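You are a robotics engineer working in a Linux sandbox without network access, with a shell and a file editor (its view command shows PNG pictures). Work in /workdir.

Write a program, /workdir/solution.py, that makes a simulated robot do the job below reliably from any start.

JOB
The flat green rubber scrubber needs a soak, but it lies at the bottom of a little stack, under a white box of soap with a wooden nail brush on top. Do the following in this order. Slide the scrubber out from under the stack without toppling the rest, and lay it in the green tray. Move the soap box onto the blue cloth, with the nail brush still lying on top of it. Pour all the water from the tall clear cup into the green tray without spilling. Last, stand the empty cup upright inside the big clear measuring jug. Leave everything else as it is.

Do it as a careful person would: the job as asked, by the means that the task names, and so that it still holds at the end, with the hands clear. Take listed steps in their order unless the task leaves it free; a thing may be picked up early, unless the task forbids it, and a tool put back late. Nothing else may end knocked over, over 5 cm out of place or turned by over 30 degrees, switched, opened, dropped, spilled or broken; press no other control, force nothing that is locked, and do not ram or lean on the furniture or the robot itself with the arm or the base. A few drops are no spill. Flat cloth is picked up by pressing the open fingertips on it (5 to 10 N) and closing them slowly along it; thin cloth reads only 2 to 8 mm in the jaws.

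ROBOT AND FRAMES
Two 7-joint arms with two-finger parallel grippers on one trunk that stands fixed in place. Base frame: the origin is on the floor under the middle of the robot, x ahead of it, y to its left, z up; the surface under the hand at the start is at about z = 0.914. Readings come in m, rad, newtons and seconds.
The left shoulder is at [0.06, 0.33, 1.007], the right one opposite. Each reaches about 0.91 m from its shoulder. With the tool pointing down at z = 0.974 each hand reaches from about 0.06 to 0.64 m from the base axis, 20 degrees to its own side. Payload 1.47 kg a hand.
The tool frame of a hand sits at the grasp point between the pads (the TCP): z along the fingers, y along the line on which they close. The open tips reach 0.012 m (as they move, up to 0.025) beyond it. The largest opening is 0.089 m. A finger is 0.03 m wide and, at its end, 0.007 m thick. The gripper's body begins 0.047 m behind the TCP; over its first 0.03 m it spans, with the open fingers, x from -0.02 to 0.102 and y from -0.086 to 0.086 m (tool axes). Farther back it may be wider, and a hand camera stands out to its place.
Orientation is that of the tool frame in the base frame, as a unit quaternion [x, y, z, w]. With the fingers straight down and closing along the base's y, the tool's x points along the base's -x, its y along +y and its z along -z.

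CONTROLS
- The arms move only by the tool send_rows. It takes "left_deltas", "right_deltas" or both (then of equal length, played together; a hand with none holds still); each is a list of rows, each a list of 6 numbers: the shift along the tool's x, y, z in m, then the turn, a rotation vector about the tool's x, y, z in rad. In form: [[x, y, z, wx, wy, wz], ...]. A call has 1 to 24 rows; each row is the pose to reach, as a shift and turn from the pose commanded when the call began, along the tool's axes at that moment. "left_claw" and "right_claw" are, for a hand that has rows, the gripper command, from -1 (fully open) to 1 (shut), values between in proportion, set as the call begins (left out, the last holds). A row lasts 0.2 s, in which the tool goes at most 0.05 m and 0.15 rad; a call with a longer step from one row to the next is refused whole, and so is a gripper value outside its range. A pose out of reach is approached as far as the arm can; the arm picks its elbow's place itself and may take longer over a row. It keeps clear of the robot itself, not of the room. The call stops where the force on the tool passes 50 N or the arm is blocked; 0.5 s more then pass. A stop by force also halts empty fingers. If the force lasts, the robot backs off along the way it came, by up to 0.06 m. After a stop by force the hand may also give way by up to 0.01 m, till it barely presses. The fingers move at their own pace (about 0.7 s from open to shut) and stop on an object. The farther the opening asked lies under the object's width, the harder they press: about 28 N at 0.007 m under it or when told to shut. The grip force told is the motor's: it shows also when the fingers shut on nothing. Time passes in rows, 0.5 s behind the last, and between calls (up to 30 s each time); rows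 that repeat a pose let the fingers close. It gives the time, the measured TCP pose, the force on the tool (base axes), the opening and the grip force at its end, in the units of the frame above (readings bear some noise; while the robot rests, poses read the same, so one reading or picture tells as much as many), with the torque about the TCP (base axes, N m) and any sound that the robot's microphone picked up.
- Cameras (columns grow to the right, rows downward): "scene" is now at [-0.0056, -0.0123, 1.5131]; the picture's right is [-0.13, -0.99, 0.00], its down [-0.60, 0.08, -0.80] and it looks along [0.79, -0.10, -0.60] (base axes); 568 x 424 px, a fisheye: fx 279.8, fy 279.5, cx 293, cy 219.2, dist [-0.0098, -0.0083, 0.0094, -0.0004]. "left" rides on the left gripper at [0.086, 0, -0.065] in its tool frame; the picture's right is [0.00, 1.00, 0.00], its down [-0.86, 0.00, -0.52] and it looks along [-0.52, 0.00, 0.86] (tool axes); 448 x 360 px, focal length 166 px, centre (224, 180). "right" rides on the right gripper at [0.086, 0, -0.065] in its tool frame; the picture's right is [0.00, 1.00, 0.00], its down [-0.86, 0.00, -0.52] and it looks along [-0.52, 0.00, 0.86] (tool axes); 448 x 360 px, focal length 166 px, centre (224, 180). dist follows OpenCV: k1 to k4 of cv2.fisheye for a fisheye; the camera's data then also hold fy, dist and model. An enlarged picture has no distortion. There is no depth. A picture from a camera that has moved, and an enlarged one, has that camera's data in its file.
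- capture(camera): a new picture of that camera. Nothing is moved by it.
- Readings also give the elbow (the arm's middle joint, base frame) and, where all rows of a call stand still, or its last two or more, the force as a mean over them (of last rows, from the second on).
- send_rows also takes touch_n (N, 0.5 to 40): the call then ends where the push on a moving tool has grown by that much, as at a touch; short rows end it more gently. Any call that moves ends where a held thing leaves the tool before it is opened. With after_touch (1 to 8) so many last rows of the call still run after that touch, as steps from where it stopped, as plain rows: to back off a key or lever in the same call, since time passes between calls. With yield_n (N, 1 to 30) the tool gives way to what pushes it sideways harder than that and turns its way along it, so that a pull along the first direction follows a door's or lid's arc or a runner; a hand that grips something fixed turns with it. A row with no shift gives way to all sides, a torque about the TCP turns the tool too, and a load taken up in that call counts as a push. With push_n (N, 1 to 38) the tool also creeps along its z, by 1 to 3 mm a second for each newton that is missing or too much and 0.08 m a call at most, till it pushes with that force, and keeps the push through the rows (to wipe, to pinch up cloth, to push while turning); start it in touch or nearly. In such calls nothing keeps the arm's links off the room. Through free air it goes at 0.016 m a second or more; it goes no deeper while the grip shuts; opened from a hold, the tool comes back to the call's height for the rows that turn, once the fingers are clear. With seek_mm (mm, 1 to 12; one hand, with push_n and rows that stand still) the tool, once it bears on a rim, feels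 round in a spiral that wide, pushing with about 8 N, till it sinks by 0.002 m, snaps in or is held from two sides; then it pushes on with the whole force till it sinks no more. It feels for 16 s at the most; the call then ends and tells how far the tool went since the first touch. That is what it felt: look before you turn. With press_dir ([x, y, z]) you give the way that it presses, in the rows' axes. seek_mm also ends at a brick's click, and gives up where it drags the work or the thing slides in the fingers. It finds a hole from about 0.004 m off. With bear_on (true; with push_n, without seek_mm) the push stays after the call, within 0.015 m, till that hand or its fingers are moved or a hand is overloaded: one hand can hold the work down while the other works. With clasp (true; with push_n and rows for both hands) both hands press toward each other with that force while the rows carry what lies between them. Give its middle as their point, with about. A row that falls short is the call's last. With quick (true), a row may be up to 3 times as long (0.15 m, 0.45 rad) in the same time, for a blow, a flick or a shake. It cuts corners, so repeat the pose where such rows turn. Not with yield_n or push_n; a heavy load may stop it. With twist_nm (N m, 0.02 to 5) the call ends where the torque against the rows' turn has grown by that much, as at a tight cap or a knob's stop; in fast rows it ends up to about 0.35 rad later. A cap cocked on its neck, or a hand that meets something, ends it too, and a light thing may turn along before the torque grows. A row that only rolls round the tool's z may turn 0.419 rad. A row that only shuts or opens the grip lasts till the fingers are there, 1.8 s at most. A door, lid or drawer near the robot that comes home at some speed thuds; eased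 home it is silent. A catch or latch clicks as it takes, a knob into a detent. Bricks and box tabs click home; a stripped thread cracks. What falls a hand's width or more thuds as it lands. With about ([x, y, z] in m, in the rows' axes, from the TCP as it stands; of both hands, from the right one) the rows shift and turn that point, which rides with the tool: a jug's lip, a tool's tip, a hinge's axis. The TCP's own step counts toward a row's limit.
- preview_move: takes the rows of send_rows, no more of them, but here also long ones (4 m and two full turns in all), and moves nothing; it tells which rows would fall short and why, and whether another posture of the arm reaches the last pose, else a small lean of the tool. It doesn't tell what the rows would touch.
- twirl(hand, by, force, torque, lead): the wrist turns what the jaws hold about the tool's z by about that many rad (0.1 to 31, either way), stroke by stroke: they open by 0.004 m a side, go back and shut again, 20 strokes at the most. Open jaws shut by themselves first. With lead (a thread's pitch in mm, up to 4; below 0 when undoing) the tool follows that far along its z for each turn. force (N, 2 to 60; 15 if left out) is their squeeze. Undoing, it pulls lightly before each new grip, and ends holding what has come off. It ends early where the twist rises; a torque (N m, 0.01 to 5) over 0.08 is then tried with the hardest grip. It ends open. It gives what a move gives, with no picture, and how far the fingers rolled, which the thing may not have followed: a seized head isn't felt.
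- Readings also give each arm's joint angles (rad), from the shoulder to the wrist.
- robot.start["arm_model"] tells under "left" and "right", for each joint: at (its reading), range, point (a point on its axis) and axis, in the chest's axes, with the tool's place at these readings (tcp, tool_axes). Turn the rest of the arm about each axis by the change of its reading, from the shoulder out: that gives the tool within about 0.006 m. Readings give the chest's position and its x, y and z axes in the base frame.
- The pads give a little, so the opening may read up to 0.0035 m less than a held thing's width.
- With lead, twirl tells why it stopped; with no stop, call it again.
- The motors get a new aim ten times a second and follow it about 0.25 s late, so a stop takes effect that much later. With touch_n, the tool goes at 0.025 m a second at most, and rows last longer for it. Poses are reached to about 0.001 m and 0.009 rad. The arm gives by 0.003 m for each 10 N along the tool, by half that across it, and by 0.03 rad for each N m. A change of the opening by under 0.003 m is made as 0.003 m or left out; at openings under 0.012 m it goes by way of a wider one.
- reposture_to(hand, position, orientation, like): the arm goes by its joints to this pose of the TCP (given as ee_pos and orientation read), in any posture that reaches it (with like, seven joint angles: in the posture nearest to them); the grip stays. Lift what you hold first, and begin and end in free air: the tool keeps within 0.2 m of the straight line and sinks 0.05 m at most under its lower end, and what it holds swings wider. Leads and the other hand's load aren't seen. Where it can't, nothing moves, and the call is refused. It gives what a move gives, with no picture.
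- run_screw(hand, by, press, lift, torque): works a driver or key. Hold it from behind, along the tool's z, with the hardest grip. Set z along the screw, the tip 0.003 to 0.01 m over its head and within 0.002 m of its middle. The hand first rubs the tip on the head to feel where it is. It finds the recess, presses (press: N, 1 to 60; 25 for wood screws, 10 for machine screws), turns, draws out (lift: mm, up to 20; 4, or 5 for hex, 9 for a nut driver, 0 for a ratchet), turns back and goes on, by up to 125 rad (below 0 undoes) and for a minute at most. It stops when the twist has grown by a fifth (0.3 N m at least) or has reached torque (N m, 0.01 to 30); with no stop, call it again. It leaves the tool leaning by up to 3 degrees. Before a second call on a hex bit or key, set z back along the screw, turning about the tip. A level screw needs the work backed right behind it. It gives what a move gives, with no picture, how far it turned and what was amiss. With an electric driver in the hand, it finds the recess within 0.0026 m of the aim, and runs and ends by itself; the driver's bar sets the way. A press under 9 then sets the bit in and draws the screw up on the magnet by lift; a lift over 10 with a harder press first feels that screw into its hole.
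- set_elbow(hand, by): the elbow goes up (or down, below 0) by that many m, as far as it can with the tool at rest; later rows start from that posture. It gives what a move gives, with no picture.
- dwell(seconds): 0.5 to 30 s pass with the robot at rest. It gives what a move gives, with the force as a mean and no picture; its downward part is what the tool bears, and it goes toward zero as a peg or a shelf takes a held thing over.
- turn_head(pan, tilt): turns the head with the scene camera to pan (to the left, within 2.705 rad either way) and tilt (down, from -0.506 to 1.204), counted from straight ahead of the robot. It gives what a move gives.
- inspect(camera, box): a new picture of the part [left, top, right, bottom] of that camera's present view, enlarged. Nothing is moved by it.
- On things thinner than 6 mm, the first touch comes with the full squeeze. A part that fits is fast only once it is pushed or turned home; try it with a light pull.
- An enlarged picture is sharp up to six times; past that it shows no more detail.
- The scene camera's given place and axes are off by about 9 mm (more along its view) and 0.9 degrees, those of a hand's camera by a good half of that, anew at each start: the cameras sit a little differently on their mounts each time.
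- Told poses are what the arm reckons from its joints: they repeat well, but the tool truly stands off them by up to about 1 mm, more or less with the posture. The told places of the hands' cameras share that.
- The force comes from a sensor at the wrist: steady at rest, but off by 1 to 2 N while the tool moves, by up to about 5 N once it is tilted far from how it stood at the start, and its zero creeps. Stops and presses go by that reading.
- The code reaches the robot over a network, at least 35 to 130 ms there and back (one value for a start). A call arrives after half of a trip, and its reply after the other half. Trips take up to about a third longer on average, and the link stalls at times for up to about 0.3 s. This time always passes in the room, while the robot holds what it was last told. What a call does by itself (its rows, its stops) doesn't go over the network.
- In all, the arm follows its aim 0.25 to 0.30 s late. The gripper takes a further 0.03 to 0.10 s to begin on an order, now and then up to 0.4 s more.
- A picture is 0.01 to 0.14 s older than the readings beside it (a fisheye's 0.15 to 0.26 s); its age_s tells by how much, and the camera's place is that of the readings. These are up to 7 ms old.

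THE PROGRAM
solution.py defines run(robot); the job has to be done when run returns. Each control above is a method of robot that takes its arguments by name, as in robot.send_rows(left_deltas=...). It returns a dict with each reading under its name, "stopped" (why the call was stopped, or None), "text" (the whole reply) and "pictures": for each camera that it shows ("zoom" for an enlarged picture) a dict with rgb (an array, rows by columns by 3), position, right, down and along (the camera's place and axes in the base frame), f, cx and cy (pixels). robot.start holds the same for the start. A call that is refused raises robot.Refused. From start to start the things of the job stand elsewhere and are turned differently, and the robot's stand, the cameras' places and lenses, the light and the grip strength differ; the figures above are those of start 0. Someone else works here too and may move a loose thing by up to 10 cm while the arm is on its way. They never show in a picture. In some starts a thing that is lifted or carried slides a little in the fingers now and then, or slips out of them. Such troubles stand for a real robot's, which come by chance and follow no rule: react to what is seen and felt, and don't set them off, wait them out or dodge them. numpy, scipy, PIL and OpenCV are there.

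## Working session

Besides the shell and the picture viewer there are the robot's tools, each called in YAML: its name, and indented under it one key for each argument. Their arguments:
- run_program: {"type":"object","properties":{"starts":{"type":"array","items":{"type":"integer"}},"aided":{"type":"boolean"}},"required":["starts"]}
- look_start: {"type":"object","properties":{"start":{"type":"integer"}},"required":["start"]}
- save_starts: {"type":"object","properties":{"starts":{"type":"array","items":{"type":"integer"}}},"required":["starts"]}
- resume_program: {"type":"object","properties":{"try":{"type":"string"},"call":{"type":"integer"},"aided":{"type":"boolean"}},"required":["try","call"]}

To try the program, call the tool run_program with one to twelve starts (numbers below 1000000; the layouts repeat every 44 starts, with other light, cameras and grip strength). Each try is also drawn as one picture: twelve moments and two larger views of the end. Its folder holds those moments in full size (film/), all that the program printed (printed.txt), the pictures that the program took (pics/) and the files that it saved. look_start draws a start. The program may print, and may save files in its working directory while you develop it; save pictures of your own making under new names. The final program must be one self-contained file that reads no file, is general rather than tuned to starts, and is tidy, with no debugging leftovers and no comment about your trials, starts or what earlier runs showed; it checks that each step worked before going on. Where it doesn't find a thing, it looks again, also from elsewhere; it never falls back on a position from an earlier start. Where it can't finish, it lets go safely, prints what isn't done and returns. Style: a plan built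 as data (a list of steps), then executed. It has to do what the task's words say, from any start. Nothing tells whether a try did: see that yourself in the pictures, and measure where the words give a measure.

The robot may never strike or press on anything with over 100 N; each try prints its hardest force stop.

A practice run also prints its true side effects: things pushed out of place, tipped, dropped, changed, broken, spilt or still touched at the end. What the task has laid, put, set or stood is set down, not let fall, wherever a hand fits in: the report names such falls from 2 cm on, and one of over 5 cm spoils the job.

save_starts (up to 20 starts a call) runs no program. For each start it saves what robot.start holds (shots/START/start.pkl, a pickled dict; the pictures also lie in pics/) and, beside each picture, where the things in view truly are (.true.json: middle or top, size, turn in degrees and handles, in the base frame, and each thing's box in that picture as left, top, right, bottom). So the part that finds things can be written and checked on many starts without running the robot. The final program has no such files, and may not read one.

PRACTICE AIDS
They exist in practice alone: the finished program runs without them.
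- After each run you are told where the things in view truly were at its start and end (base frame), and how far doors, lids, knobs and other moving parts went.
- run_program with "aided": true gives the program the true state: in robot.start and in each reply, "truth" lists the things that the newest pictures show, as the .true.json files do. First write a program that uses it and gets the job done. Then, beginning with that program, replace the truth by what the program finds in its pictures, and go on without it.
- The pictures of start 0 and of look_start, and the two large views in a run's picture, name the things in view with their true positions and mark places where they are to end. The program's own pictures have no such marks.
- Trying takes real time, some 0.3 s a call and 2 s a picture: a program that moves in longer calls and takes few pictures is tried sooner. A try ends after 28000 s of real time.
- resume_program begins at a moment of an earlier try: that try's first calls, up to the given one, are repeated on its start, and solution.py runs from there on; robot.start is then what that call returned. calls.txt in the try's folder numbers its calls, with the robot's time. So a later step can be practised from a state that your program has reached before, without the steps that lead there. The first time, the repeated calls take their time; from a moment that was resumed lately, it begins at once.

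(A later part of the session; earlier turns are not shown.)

```bash
cd /workdir; sed -n 18,24p runs/007_start0/calls.txt; R=$(ls -d runs/008*); cut -c1-175 $R/printed.txt
```

```text
18 31.6 s capture
19 33.5 s send_rows
20 33.6 s capture
21 36.2 s send_rows
22 38.2 s send_rows
23 38.3 s inspect
24 39.7 s send_rows
left t 38.7 at [0.4269, 0.4645, 1.1617] err [-0.6 -0.9  1.3] F [-1.4, -1.8, -1.0] w 0.0887 0.1 q [0.562, -1.372, -0.881, 2.588, -0.548, 0.63, -0.36]
left t 40.1 at [0.426, 0.4658, 1.0417] err [-1.5  0.4  1.3] F [-1.2, -1.1, -1.4] w 0.0887 0.1 q [0.456, -1.386, -1.216, 2.82, -0.733, 0.414, -0.497]
left t 41.9 at [0.5031, 0.4391, 1.0032] err [-1.1  1.6  0.8] F [-1.2, -0.7, -1.5] w 0.0887 0.1 q [0.81, -0.998, -1.417, 2.735, -0.784, -0.024, -0.405]
left t 43.2 at [0.5031, 0.4384, 1.0036] err [-1.1  0.9  1.2] F [-1.5, -1.4, -1.1] w 0.0676 27.8 q [0.81, -0.997, -1.417, 2.737, -0.782, -0.028, -0.405]
[-1.5, -1.2, -0.9]
left t 47.1 at [0.5031, 0.4386, 1.0636] err [-1.1  1.1  1.2] F [-1.3, -1.1, -2.7] w 0.0676 27.7 q [0.747, -1.072, -1.208, 2.674, -0.712, 0.157, -0.339]
[-1.3, -1.2, -2.7]
left t 53.8 at [0.4829, 0.1144, 1.0567] err [ 0.3  0.2 -0.7] F [-1.5, -1.3, -2.8] w 0.0676 27.9 q [1.573, -1.108, -1.281, 2.595, -0.663, 0.211, -0.456]
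[-1.7, -1.4, -2.9]
left t 59.3 at [0.5174, 0.1148, 1.0489] err [ 0.5  1.  -0.1] F [-1.2, -1.3, -2.8] w 0.0676 28.3 q [1.726, -1.267, -1.388, 2.449, -1.0, 0.333, -1.218]
roll 55 tilt 49.478124275848955 
left t 61.4 at [0.5193, 0.1101, 1.0422] err [ 0.8  1.1 -0.5] F [-1.0, -1.4, -3.3] w 0.0676 27.6 q [1.758, -1.307, -1.41, 2.435, -1.084, 0.351, -1.433]
roll 70 tilt 62.64260875919548 
left t 63.1 at [0.518, 0.1061, 1.0373] err [ 0.6  1.  -0.8] F [-1.4, -1.5, -3.0] w 0.0676 28.1 q [1.773, -1.339, -1.424, 2.435, -1.168, 0.358, -1.552]
roll 80 tilt 71.26208477360609 nt angles: [0.031, -0.62, 0.044, 2.063, -0.01, 1.176, 0.075]
right_elbow: [-0.0681, -0.3318, 1.276]
left joints allow a turn about the tool's z of: [1.571, -6.283]
chest position: [0.0001, -0.0001, 1.0071]
chest axes: [[1.0, 0.0, 0.0], [0.0, 1.0, 0.0], [0.0, 0.0, 1.0]]
head pan, tilt: [0.202, 0.848]
left t 64.7 at [0.5153, 0.102, 1.0378] err [ 0.7  1.  -0.3] F [-1.3, -1.7, -3.1] w 0.0676 28.3 q [1.785, -1.358, -1.417, 2.433, -1.204, 0.379, -1.693]
roll 90 tilt 79.71141486323748 
left t 66.4 at [0.5112, 0.0972, 1.037] err [ 1.   0.5 -0.2] F [-0.7, -1.7, -2.2] w 0.0676 27.2 q [1.792, -1.37, -1.415, 2.438, -1.25, 0.389, -1.826]
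roll 100 tilt 87.93847375361214 
left t 69.0 at [0.4981, 0.0898, 1.048] err [ 0.3  0.9 -0.3] F [-0.9, -1.6, -2.0] w 0.0676 27.8 q [1.794, -1.396, -1.374, 2.459, -1.3, 0.424, -2.105]
roll 120 tilt 103.42019173650297 
left t 71.6 at [0.4829, 0.0844, 1.054] err [ 0.3  1.  -0.5] F [-1.1, -2.0, -1.6] w 0.0676 27.1 q [1.789, -1.431, -1.337, 2.489, -1.353, 0.469, -2.384]
roll 140 tilt 116.78333883548804 
left t 79.1 at [0.4833, 0.115, 1.0572] err [ 0.7  0.8 -0.2] F [-0.9, -0.9, -2.2] w 0.0676 27.3 q [1.574, -1.114, -1.283, 2.592, -0.654, 0.218, -0.475]
[-0.8, -1.6, -1.9]
left t 83.8 at [0.4476, -0.0936, 1.0607] err [ 2.3  0.8 -1.7] F [-0.8, -1.1, -1.9] w 0.0669 28.2 q [1.548, -0.084, -0.726, 2.482, -0.038, -0.405, -0.037]
left t 85.1 at [0.4471, -0.0938, 1.0162] err [1.8 0.6 5.8] F [-3.9, 0.3, 8.6] w 0.0669 27.3 q [1.534, 0.087, -0.799, 2.508, -0.269, -0.593, 0.225]
STOP stopped in row 3 (left hand): the force on the tool changed by as much as was asked; the commanded pose now lies on the row's line, as far along as the tool got
left t 86.3 at [0.4478, -0.094, 1.0168] err [ 2.5  0.4 20.4] F [-1.5, -1.4, -0.1] w 0.0669 28.1 q [1.531, 0.08, -0.792, 2.506, -0.264, -0.583, 0.222]
left t 87.3 at [0.4464, -0.0942, 1.0158] err [-1.4 -0.2 -1. ] F [-1.3, -1.1, -1.7] w 0.0883 0.1 q [1.538, 0.075, -0.792, 2.508, -0.25, -0.571, 0.206]
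left t 88.9 at [0.3919, -0.0319, 1.0404] err [-1.   0.1 -0. ] F [-1.5, -0.9, -2.1] w 0.0883 0.0 q [1.405, -0.335, -0.482, 2.773, 0.284, -0.497, -0.361]
left t 90.7 at [0.3925, -0.0332, 1.1906] err [-0.4 -1.2  0.2] F [-1.1, -1.4, -2.2] w 0.0883 0.0 q [0.745, -0.553, 0.131, 2.487, 0.489, 0.08, -0.433]
left t 93.9 at [0.4499, 0.2974, 1.2227] err [-0.1 -2.6  2.7] F [-0.6, -0.4, -0.8] w 0.0883 0.0 q [-0.061, -0.62, 0.11, 2.051, 0.038, 1.187, 0.037]
right t 96.0 at [0.3998, -0.0994, 1.1639] err [-0.2  0.6 -0.1] F [-0.5, 0.8, 0.4] w 0.0887 0.0 q [0.087, -0.485, 0.457, 1.984, 0.033, 1.295, 0.524]
right t 97.5 at [0.4497, -0.1004, 1.1137] err [-0.3 -0.4 -0.3] F [0.0, 0.1, -0.1] w 0.0887 0.1 q [0.047, -0.086, 0.459, 1.705, 0.035, 1.513, 0.503]
right t 101.1 at [0.4504, -0.1003, 1.0491] err [ 0.4 -0.3  0.1] F [0.2, 0.3, 0.2] w 0.0887 0.0 q [0.052, -0.103, 0.456, 1.906, 0.044, 1.326, 0.497]
right t 102.1 at [0.4503, -0.1004, 1.049] err [ 0.3 -0.4  0. ] F [0.0, 0.2, 0.2] w 0.06 0.1 q [0.052, -0.103, 0.456, 1.908, 0.044, 1.326, 0.496]
right t 104.7 at [0.4496, -0.1002, 1.2239] err [-0.4 -0.2 -0.1] F [0.3, -0.4, -0.1] w 0.06 0.1 q [0.093, 0.072, 0.478, 1.21, -0.038, 1.868, 0.559]
right t 107.3 at [0.4854, -0.4679, 1.2248] err [-0.6  0.1  0.8] F [-0.3, -0.1, 0.0] w 0.06 0.0 q [-0.307, 0.044, -0.007, 1.232, 0.002, 1.862, -0.316]
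right t 109.5 at [0.4861, -0.4683, 1.0844] err [ 0.1 -0.3  0.4] F [-0.1, 0.0, 0.3] w 0.06 0.1 q [-0.298, -0.106, -0.014, 1.824, -0.003, 1.421, -0.311]
right t 113.0 at [0.4862, -0.4684, 1.044] err [ 0.2 -0.4  0. ] F [0.2, 0.2, 0.1] w 0.06 0.0 q [-0.297, -0.108, -0.014, 1.939, -0.003, 1.307, -0.311]
right t 114.2 at [0.4862, -0.4683, 1.0438] err [ 0.2 -0.3 -0.2] F [0.0, 0.6, 0.0] w 0.0825 0.0 q [-0.297, -0.108, -0.014, 1.941, -0.003, 1.307, -0.311]
right t 116.4 at [0.4856, -0.4685, 1.164] err [-0.4 -0.5 -0. ] F [0.3, 0.0, -0.3] w 0.0828 0.0 q [-0.291, -0.054, -0.021, 1.536, -0.002, 1.656, -0.312]
```

```bash
cd /workdir; ls; ls dev runs shots; cat dev/base.py; cat dev/arm.py
```

```text
dev
pics
runs
shots
solution.py
start0
tmp
dev:
arm.py
base.py
cam.py
fake.py
kin.py
mont.py
summ.py
t1.py
t2.py
t3.py
t4.py
t5.py
x1.py
x2.py
x3.py
x4.py
x5.py
x6.py

runs:
002_start0
003_start0
004_start0
005_start0
006_start0
007_start0
008_start0

shots:
0
1
10
11
12
13
14
15
16
17
18
19
2
3
4
5
8
9
import numpy as np, cv2, pickle, time
from scipy.spatial.transform import Rotation as Rot
def unit(v):
    v=np.asarray(v,float); return v/np.linalg.norm(v)
def frame(z,x):
    z=unit(z); x=np.asarray(x,float); x=unit(x-z*(x@z)); return np.column_stack([x,np.cross(z,x),z])
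def tool(heading,pitch,cam_up=True):
    h=np.radians(heading); p=np.radians(pitch)
    f=np.array([np.cos(h),np.sin(h),0.]); u=np.array([0,0,1.])
    z=f*np.cos(p)-u*np.sin(p); x=f*np.sin(p)+u*np.cos(p)
    return frame(z,x if cam_up else -x)
class Bot:
    def __init__(s,robot):
        s.r=robot; s.last=robot.start; s.cmd={}; s.n=0; s.log=[]
        for h in ('left','right'): s.sync(h)
    def pose(s,h): return np.array(s.last[h+'_ee_pos']),Rot.from_quat(s.last[h+'_orientation']).as_matrix()
    def sync(s,h): s.cmd[h]=s.pose(h)
    def took(s,r):
        s.last={**s.last,**r}; s.log.append({k:v for k,v in r.items() if k!='pictures'}); return r
    def rows(s,h,p,R,step=0.04,turn=0.12):
        p0,R0=s.cmd[h]; d=R0.T@(np.asarray(p)-p0); w=Rot.from_matrix(R0.T@R).as_rotvec()
        n=int(max(1,np.ceil(np.linalg.norm(d)/step),np.ceil(np.linalg.norm(w)/turn)))
        return [(p0+R0@d*(i/n),R0@Rot.from_rotvec(w*i/n).as_matrix()) for i in range(1,n+1)]
    def play(s,h,poses,**k):
        for i in range(0,len(poses),24):
            p0,R0=s.cmd[h]; part=poses[i:i+24]
            rows=[list(map(float,np.r_[R0.T@(p-p0),Rot.from_matrix(R0.T@R).as_rotvec()])) for p,R in part]
            r=s.took(s.r.send_rows(**{h+'_deltas':rows},**k))
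            s.cmd[h]=part[-1]
            if r['stopped']:
                print('STOP',r['stopped']); s.sync(h); break
        e=np.array(r[h+'_ee_pos'])-poses[-1][0]
        print(h,'t',r['time'],'at',r[h+'_ee_pos'],'err',np.round(e*1000,1),'F',r[h+'_force'],'w',r[h+'_grip_width'],r[h+'_grip_force'],'q',r[h+'_joint angles'])
        if np.linalg.norm(e)>0.01: s.sync(h)
        return r
    def move(s,h,p,R=None,step=0.04,turn=0.12,**k):
        return s.play(h,s.rows(h,p,s.cmd[h][1] if R is None else R,step,turn),**k)
    def grip(s,h,w):
        return s.play(h,[s.cmd[h]],**{h+'_claw':float(np.clip(1-2*w/0.089,-1,1))})
    def repost(s,h,p,R,like=None):
        k={} if like is None else {'like':[float(v) for v in like]}
        r=s.took(s.r.reposture_to(hand=h,position=[float(v) for v in p],orientation=[float(v) for v in Rot.from_matrix(R).as_quat()],**k))
        s.sync(h); print('repost',h,r['stopped'],r['time'],r[h+'_ee_pos'],r[h+'_joint angles']); return r
    def keep(s,name,pic,r):
        pickle.dump({'pic':pic,'r':{k:v for k,v in s.last.items() if k!='pictures'}},open(f'{name}.pkl','wb'))
        cv2.imwrite(f'{name}.png',np.asarray(pic['rgb'])[...,::-1]); return pic
    def shot(s,cam,name):
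        r=s.took(s.r.capture(camera=cam)); return s.keep(name,r['pictures'][cam],r)
    def zoom(s,cam,box,name):
        r=s.took(s.r.inspect(camera=cam,box=[int(round(v)) for v in box])); return s.keep(name,r['pictures']['zoom'],r)
    def cam_px(s,h,P):
        p,R=s.pose(h); c=p+R@[0.086,0,-0.065]; d=R.T@(np.asarray(P)-c)
        z=d@[-0.519,0,0.855]; return np.array([224+166.4*d[1]/z,180+166.4*(d@[-0.855,0,-0.519])/z]),z
    def zoom_at(s,h,P,half,name):
        c,z=s.cam_px(h,P); k=166.4*half/z
        b=[max(0,c[0]-k),max(0,c[1]-k*.8),min(448,c[0]+k),min(360,c[1]+k*.8)]
        return s.zoom(h,b,name)
def truth(r,name,key='centre'):
    t=r['truth']
    if isinstance(t,dict): t=t.get('things',t)
    for x in t:
        if x['name']==name and key in x: return x
def ik(arm,p,R,seed):
    q=np.array([seed],float)
    p0,R0=arm.pose(q); w=Rot.from_matrix(R0[0].T@R).as_rotvec()
    for t in np.linspace(0,1,30)[1:]:
        q,e=arm.track(q,(p0[0]+(np.asarray(p)-p0[0])*t)[None],(R0[0]@Rot.from_rotvec(w*t).as_matrix())[None])
    return q[0],e[0]
def rz(a): return Rot.from_rotvec([0,0,a]).as_matrix()
def show(b,*names):
    r=b.took(b.r.capture(camera='scene'))
    for n in names:
        t=truth(r,n); print('   truth',n,t and (t['centre'],t.get('yaw'),t.get('tilt')))
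def skew(a):
    return np.array([[0, -a[2], a[1]], [a[2], 0, -a[0]], [-a[1], a[0], 0.0]])


def chain(link, start, end, radius, count):
    return [(link, *np.add(start, np.subtract(end, start) * t), radius) for t in np.linspace(0, 1, count)]


# Balls that cover the links of an arm that points straight up: link, place from the shoulder, radius.
LINK_BALLS = np.array(
    chain(1, (0, -0.03, 0), (0, 0.03, 0), 0.075, 2) + chain(1, (0, 0, 0.08), (0, 0, 0.22), 0.065, 3)
    + chain(2, (0.053, -0.035, 0.293), (0.053, 0.035, 0.293), 0.06, 2)
    + chain(3, (0.01, 0, 0.35), (-0.025, 0, 0.41), 0.06, 2) + chain(3, (-0.025, 0, 0.47), (-0.025, 0, 0.58), 0.052, 3)
    + chain(4, (-0.025, -0.03, 0.636), (-0.025, 0.03, 0.636), 0.05, 2)
    + chain(5, (-0.101, 0, 0.63), (-0.101, 0, 0.72), 0.045, 3) + chain(5, (-0.06, 0, 0.636), (-0.06, 0, 0.67), 0.045, 2))


def tip_reach(opening):
    """How far the fingertips stand out beyond the TCP."""
    return np.sqrt(0.055 ** 2 - (opening / 2 - 0.0082) ** 2) - 0.030


def hand_balls(opening):
    """Balls that cover a gripper with its camera, in the tool frame; the first PAD_BALLS of them are the pads."""
    y, tip = opening / 2, tip_reach(opening)
    sides = (-1, 1)
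    balls = [(x, s * (y + 0.0035), tip - back, 0.0035) for s in sides for x in (-0.0125, 0, 0.0125) for back in (0.003, 0.012)]
    balls += [(x, s * (y + 0.007), tip - back, 0.007) for s in sides for x in (-0.009, 0.009) for back in (0.022, 0.034)]
    for s in sides:
        balls += [(x, s * (y + 0.01), tip - 0.046, 0.009) for x in (-0.007, 0.007)]
        balls += [(0, s * (y + 0.024), tip - 0.063, 0.011), (0, s * (0.046 + 0.68 * y), 1.4 * tip - 0.09, 0.011),
                  (0, s * (0.04 + 0.45 * y), 0.7 * tip - 0.093, 0.011), (0, s * 0.026, -0.08, 0.029), (0, s * 0.02, -0.113, 0.035)]
        balls += [(x, s * out, -0.059, 0.012) for x in (-0.012, 0.012) for out in (0.012, 0.041)]
    balls += [(0, 0, -0.155, 0.05), (-0.04, 0, -0.105, 0.026), (0.094, 0, -0.085, 0.022), (0.06, 0, -0.115, 0.011)]
    return np.array(balls)


PAD_BALLS = 20


class Arm:
    """Kinematics of one arm, for many postures at once."""

    def __init__(self, model, chest):
        self.ref = np.array(model["at"])
        self.low, self.high = np.array(model["range"]).T
        self.points = np.array(model["point"]) + chest
        self.axes = np.array([unit(a) for a in model["axis"]])
        self.cross = np.array([skew(a) for a in self.axes])
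        self.tcp = np.array(model["tcp"]) + chest
        self.tool = Rot.from_matrix(np.array(model["tool_axes"]).T).as_matrix()
        self.shoulder = self.points[0]
        turn, shift = self.links(np.zeros((1, 7)))
        self.ball_link = LINK_BALLS[:, 0].astype(int)
        upright = LINK_BALLS[:, 1:4] + self.shoulder - shift[0, self.ball_link]
        self.ball_place = np.einsum("bji,bj->bi", turn[0, self.ball_link], upright)

    def links(self, q):
        turn, shift = np.tile(np.eye(3), (len(q), 1, 1)), np.zeros((len(q), 3))
        turns, shifts = [], []
        for i, k in enumerate(self.cross):
            angle = (q[:, i] - self.ref[i])[:, None, None]
            after = turn @ (np.eye(3) + np.sin(angle) * k + (1 - np.cos(angle)) * (k @ k))
            turn, shift = after, shift + (turn - after) @ self.points[i]
            turns.append(turn)
            shifts.append(shift)
        return np.stack(turns, 1), np.stack(shifts, 1)

    def pose(self, q):
        turn, shift = self.links(q)
        return turn[:, 6] @ self.tcp + shift[:, 6], turn[:, 6] @ self.tool

    def track(self, q, pos, rot, rounds=2):
        """The postures that the least joint motion from q gives at these poses, and by how much they miss."""
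        for left in range(rounds, -1, -1):
            turn, shift = self.links(q)
            at = turn[:, 6] @ self.tcp + shift[:, 6]
            error = np.hstack([pos - at, Rot.from_matrix(rot @ (turn[:, 6] @ self.tool).transpose(0, 2, 1)).as_rotvec()])
            if not left:
                return q, np.linalg.norm(error * [1, 1, 1, 0.2, 0.2, 0.2], axis=1)
            axes = np.einsum("njab,jb->nja", turn, self.axes)
            points = np.einsum("njab,jb->nja", turn, self.points) + shift
            jac = np.concatenate([np.cross(axes, at[:, None] - points), axes], 2)
            step = (jac @ np.linalg.solve(jac.transpose(0, 2, 1) @ jac + 1e-4 * np.eye(6), error[..., None]))[..., 0]
            q = np.clip(q + step / np.maximum(1, np.abs(step).max(1, keepdims=True) / 0.5), self.low, self.high)

    def balls(self, q, opening):
        """Middles and radii of the balls that cover the hand and then the links."""
        turn, shift = self.links(q)
        hand = hand_balls(opening)
        on_hand = np.einsum("nab,kb->nka", turn[:, 6], hand[:, :3] @ self.tool.T + self.tcp) + shift[:, 6, None]
        on_links = np.einsum("nkab,kb->nka", turn[:, self.ball_link], self.ball_place) + shift[:, self.ball_link]
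        return np.concatenate([on_hand, on_links], 1), np.r_[hand[:, 3], LINK_BALLS[:, 4]]
```

```bash
cd /workdir; cat dev/x6.py; cat dev/cam.py; cat dev/fake.py; cat dev/summ.py; cat dev/mont.py; ls runs/008_start0 runs/008_start0/pics | head -100
```

```text
TOP=0.914
def cup_pose(R_grip,heading_change,roll,lip,height):
    """tool pose with the cup rolled about the tool z and its lowest lip point at lip"""
    R=rz(heading_change)@R_grip@rz(roll); axis=R@(R_grip.T@[0,0,1.])
    side=rz(heading_change)@R_grip@[0,np.sign(roll) or 1,0]
    low=unit(-np.array([0,0,1.])+axis*axis[2]+1e-3*side)
    return np.asarray(lip)-low*0.037-axis*(0.145-height),R,np.degrees(np.arccos(axis[2]))
def run(robot):
    b=Bot(robot); st=robot.start
    arms={h:Arm(st['arm_model'][h],np.array(st['chest position'])) for h in('left','right')}
    b.took(robot.turn_head(pan=0.2,tilt=0.85))
    cup=np.array([0.511,0.435,TOP]); tray=np.array([0.452,0.092,TOP]); jug=np.array([0.486,-0.468,TOP]); H=0.085
    R=tool(-20,25); g=cup+[0,0,H]-R[:,2]*0.008
    b.move('left',g-R[:,2]*0.09+[0,0,0.12],R); b.shot('left','a0'); b.move('left',g-R[:,2]*0.09,R); b.shot('left','a1'); b.move('left',g,R,step=0.02); b.shot('left','a2')
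    b.grip('left',0.05); print(robot.dwell(seconds=1)['left_force']); b.shot('left','a3')
    b.move('left',g+[0,0,0.06],step=0.01); print(robot.dwell(seconds=2)['left_force'])
    dh=np.radians(-45)
    def at(roll,lipz):
        p,Rr,t=cup_pose(R,dh,np.radians(roll),tray+[0,0,lipz],H); return (p-Rr[:,2]*0.008,Rr),t
    (p,Rr),t=at(0.1,0.2); b.move('left',p,Rr,step=0.02); print(robot.dwell(seconds=2)['left_force']); b.shot('left','a4')
    zs=lambda r:np.interp(r,[0,50,80,100,150],[0.2,0.15,0.105,0.085,0.075])
    prev=0
    for end in (55,70,80,90,100,120,140):
        b.play('left',[at(r,zs(r))[0] for r in np.arange(prev,end+0.1,2.5 if end>55 else 5)[1:]]); prev=end; print('roll',end,'tilt',at(end,0)[1], b.last['text'][-300:] if end==80 else '')
        b.zoom('scene',[220,130,400,310],'p%d'%end); b.shot('left','q%d'%end)
    robot.dwell(seconds=2)
    b.play('left',[at(r,zs(r))[0] for r in np.arange(140,0,-7)[1:]]+[at(0.1,0.2)[0]]); print(robot.dwell(seconds=2)['left_force']); b.shot('left','a5'); b.zoom('scene',[220,130,400,310],'a6')
    spot=np.array([0.45,-0.1,TOP]); Rs=rz(np.radians(-30))@R; g2=spot+[0,0,H]-Rs[:,2]*0.008
    b.move('left',g2+[0,0,0.06],Rs); b.move('left',g2+[0,0,0.008]); b.move('left',g2-[0,0,0.006],step=0.002,touch_n=3); b.grip('left',0.089)
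    b.move('left',g2-Rs[:,2]*0.09,step=0.02); b.shot('left','a7'); b.zoom_at('left',spot+[0,0,0.07],0.12,'a7z'); b.move('left',g2-Rs[:,2]*0.09+[0,0,0.15]); b.move('left',[0.45,0.3,1.22],tool(0,60))
    Rt=tool(0,90); b.move('right',spot+[-0.05,0,0.25],tool(0,70)); b.zoom_at('right',spot+[0,0,0.1],0.09,'b0z'); b.move('right',spot+[0,0,0.2],Rt); b.zoom_at('right',spot+[0,0,0.1],0.09,'b1z'); b.shot('right','b1')
    b.move('right',spot+[0,0,0.135],step=0.005,touch_n=3); b.grip('right',0.06); b.shot('right','b2')
    b.move('right',spot+[0,0,0.31],step=0.02); b.move('right',jug+[0,0,0.31]); b.shot('right','b3'); b.move('right',jug+[0,0,0.17],step=0.02); b.shot('right','b4')
    b.move('right',jug+[0,0,0.13],step=0.003,touch_n=3); b.grip('right',0.083); b.shot('right','b5'); b.move('right',jug+[0,0,0.25],step=0.02); b.shot('right','b6');  b.zoom_at('right',jug+[0,0,0.1],0.11,'b6z')
import numpy as np,cv2,pickle
def proj(pic,P):
    d=(np.asarray(P)-pic['position'])@np.array([pic['right'],pic['down'],pic['along']]).T
    if pic.get('model')=='fisheye':
        r=np.hypot(d[...,0],d[...,1]); t=np.arctan2(r,d[...,2]); k=pic['dist']; t=t*(1+k[0]*t**2+k[1]*t**4+k[2]*t**6+k[3]*t**8); return np.stack([pic['cx']+pic['f']*t*d[...,0]/r,pic['cy']+pic['fy']*t*d[...,1]/r],-1)
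    return np.stack([pic['cx']+pic['f']*d[...,0]/d[...,2],pic['cy']+pic['f']*d[...,1]/d[...,2]],-1)
def ortho(pic,c,z,half,res,grid=0.01):
    n=int(round(2*half/res)); a=(np.arange(n)-n/2)*res
    X,Y=np.meshgrid(c[0]-a,c[1]-a,indexing='ij')
    uv=proj(pic,np.stack([X,Y,np.full_like(X,z)],-1)).astype(np.float32)
    im=cv2.remap(np.ascontiguousarray(pic['rgb'][...,::-1]),uv[...,0],uv[...,1],cv2.INTER_CUBIC)
    if grid:
        for k in np.arange(-int(half/grid),int(half/grid)+1):
            i=int(round(n/2+k*grid/res)); col=(0,0,255) if k==0 else (0,255,255)
            if 0<=i<n: im[i,::3]=col; im[::3,i]=col
    return im
def load(f): return pickle.load(open(f,'rb'))['pic']
exec(open('solution.py').read())
class Fake:
    def __init__(s,st,q):
        s.arms={h:Arm(st['arm_model'][h],np.array(st['chest position'])) for h in('left','right')}; s.q={h:np.array(q[h]) for h in q}; s.start={**st,**s.read()}
    def read(s):
        r={'stopped':None,'time':0,'text':'','pictures':{k:{'rgb':np.zeros((4,4,3),np.uint8)} for k in('left','right','scene','zoom')}}
        for h in s.q:
            p,R=s.arms[h].pose(s.q[h][None]); r.update({h+'_ee_pos':list(map(float,p[0].round(4))),h+'_orientation':Rot.from_matrix(R[0]).as_quat(),h+'_force':0,h+'_grip_width':0,h+'_grip_force':0,h+'_joint angles':list(map(float,s.q[h].round(2)))})
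        return r
    def send_rows(s,**k):
        for h in s.q:
            if h+'_deltas' in k:
                p,R=s.arms[h].pose(s.q[h][None]); low=9
                for row in k[h+'_deltas']:
                    q,e=s.arms[h].track(s.q[h][None],p+R[0]@row[:3],R@Rot.from_rotvec(row[3:]).as_matrix(),4); s.q[h]=q[0]
                    c,r=s.arms[h].balls(q,0.07); low=min(low,(c[0,:,2]-r)[c[0,:,0]>0.25].min()-0.914)
                print('low %.3f'%low,end=' ')
        return s.read()
    def __getattr__(s,n): return lambda **k:s.read()
Bot.keep=lambda *a:None
st=pickle.load(open('shots/0/start.pkl','rb'))
run(Fake(st,{'left':[0.01,-0.621,0.059,2.065,0.0,1.176,0.066],'right':[0.031,-0.621,0.044,2.063,-0.01,1.176,0.075]}))
import json,glob,pickle,os,sys,numpy as np
for s in sorted(int(x) for x in os.listdir('shots')):
    if not os.path.exists(f'shots/{s}/start.pkl'): continue
    th={}
    for c in ['scene','left','right']:
        for t in json.load(open(f'shots/{s}/pics/000_{c}.true.json'))['things']:
            th[(t['name'],tuple(t.get('centre',t.get('top'))))]=t
    st=pickle.load(open(f'shots/{s}/start.pkl','rb'))
    print('--',s,st['left_ee_pos'],st['right_ee_pos'],st['head pan, tilt'],st['chest position'])
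    for k,t in sorted(th.items()):
        print('   ',k[0],'C' if 'centre' in t else 'T',k[1],t.get('size',''),t.get('yaw',''),t.get('foot_top_z',''),t.get('handles',''), t.get('corners','') if 'cloth' in k[0] else '')
import sys,cv2,numpy as np
def mont(files,out='tmp/m.png',cols=3,w=640):
    ims=[]
    for f in files:
        i=cv2.imread(f) if isinstance(f,str) else f
        i=cv2.resize(i,(w,int(i.shape[0]*w/i.shape[1])),interpolation=cv2.INTER_AREA if i.shape[1]>w else cv2.INTER_CUBIC)
        if isinstance(f,str): cv2.putText(i,'/'.join(f.split('/')[-3:]),(3,14),0,0.45,(0,255,255),1)
        ims.append(i)
    rows=[]
    for k in range(0,len(ims),cols):
        r=ims[k:k+cols]; h=max(i.shape[0] for i in r)
        r=[np.pad(i,((0,h-i.shape[0]),(0,0),(0,0))) for i in r]
        while len(r)<cols: r.append(np.zeros_like(r[0]))
        rows.append(np.hstack(r))
    cv2.imwrite(out,np.vstack(rows))
if __name__=='__main__':
    mont(sys.argv[4:],sys.argv[1],int(sys.argv[2]),int(sys.argv[3]))
runs/008_start0:
a0.pkl
a0.png
a1.pkl
a1.png
a2.pkl
a2.png
a3.pkl
a3.png
a4.pkl
a4.png
a5.pkl
a5.png
a6.pkl
a6.png
a7.pkl
a7.png
a7z.pkl
a7z.png
b0z.pkl
b0z.png
b1.pkl
b1.png
b1z.pkl
b1z.png
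b2.pkl
b2.png
b3.pkl
b3.png
b4.pkl
b4.png
b5.pkl
b5.png
b6.pkl
b6.png
b6z.pkl
b6z.png
calls.txt
film
film.png
p100.pkl
p100.png
p120.pkl
p120.png
p140.pkl
p140.png
p55.pkl
p55.png
p70.pkl
p70.png
p80.pkl
p80.png
p90.pkl
p90.png
pics
printed.txt
q100.pkl
q100.png
q120.pkl
q120.png
q140.pkl
q140.png
q55.pkl
q55.png
q70.pkl
q70.png
q80.pkl
q80.png
q90.pkl
q90.png
solution.py

runs/008_start0/pics:
033_left.json
033_left.png
035_left.json
035_left.png
037_left.json
037_left.png
041_left.json
041_left.png
047_left.json
047_left.png
050_zoom.json
050_zoom.png
051_left.json
051_left.png
053_zoom.json
053_zoom.png
054_left.json
054_left.png
056_zoom.json
056_zoom.png
057_left.json
057_left.png
060_zoom.json
060_zoom.png
061_left.json
061_left.png
063_zoom.json
```

View /workdir/start0/pics/000_scene.png

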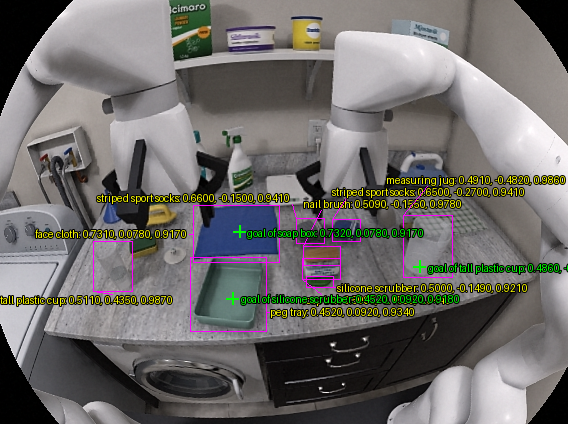

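```bash
cd /workdir; R=runs/008_start0; python3 dev/mont.py tmp/m1.png 4 448 $R/a0.png $R/a1.png $R/a2.png $R/a3.png $R/a4.png $R/q55.png $R/q70.png $R/q80.png $R/q90.png $R/q120.png $R/q140.png $R/a5.png; python3 dev/mont.py tmp/m2.png 4 448 $R/p55.png $R/p70.png $R/p80.png $R/p90.png $R/p100.png $R/p120.png $R/p140.png $R/a6.png $R/a7.png $R/a7z.png $R/b3.png $R/b6z.png
```

```text
(no output)
```

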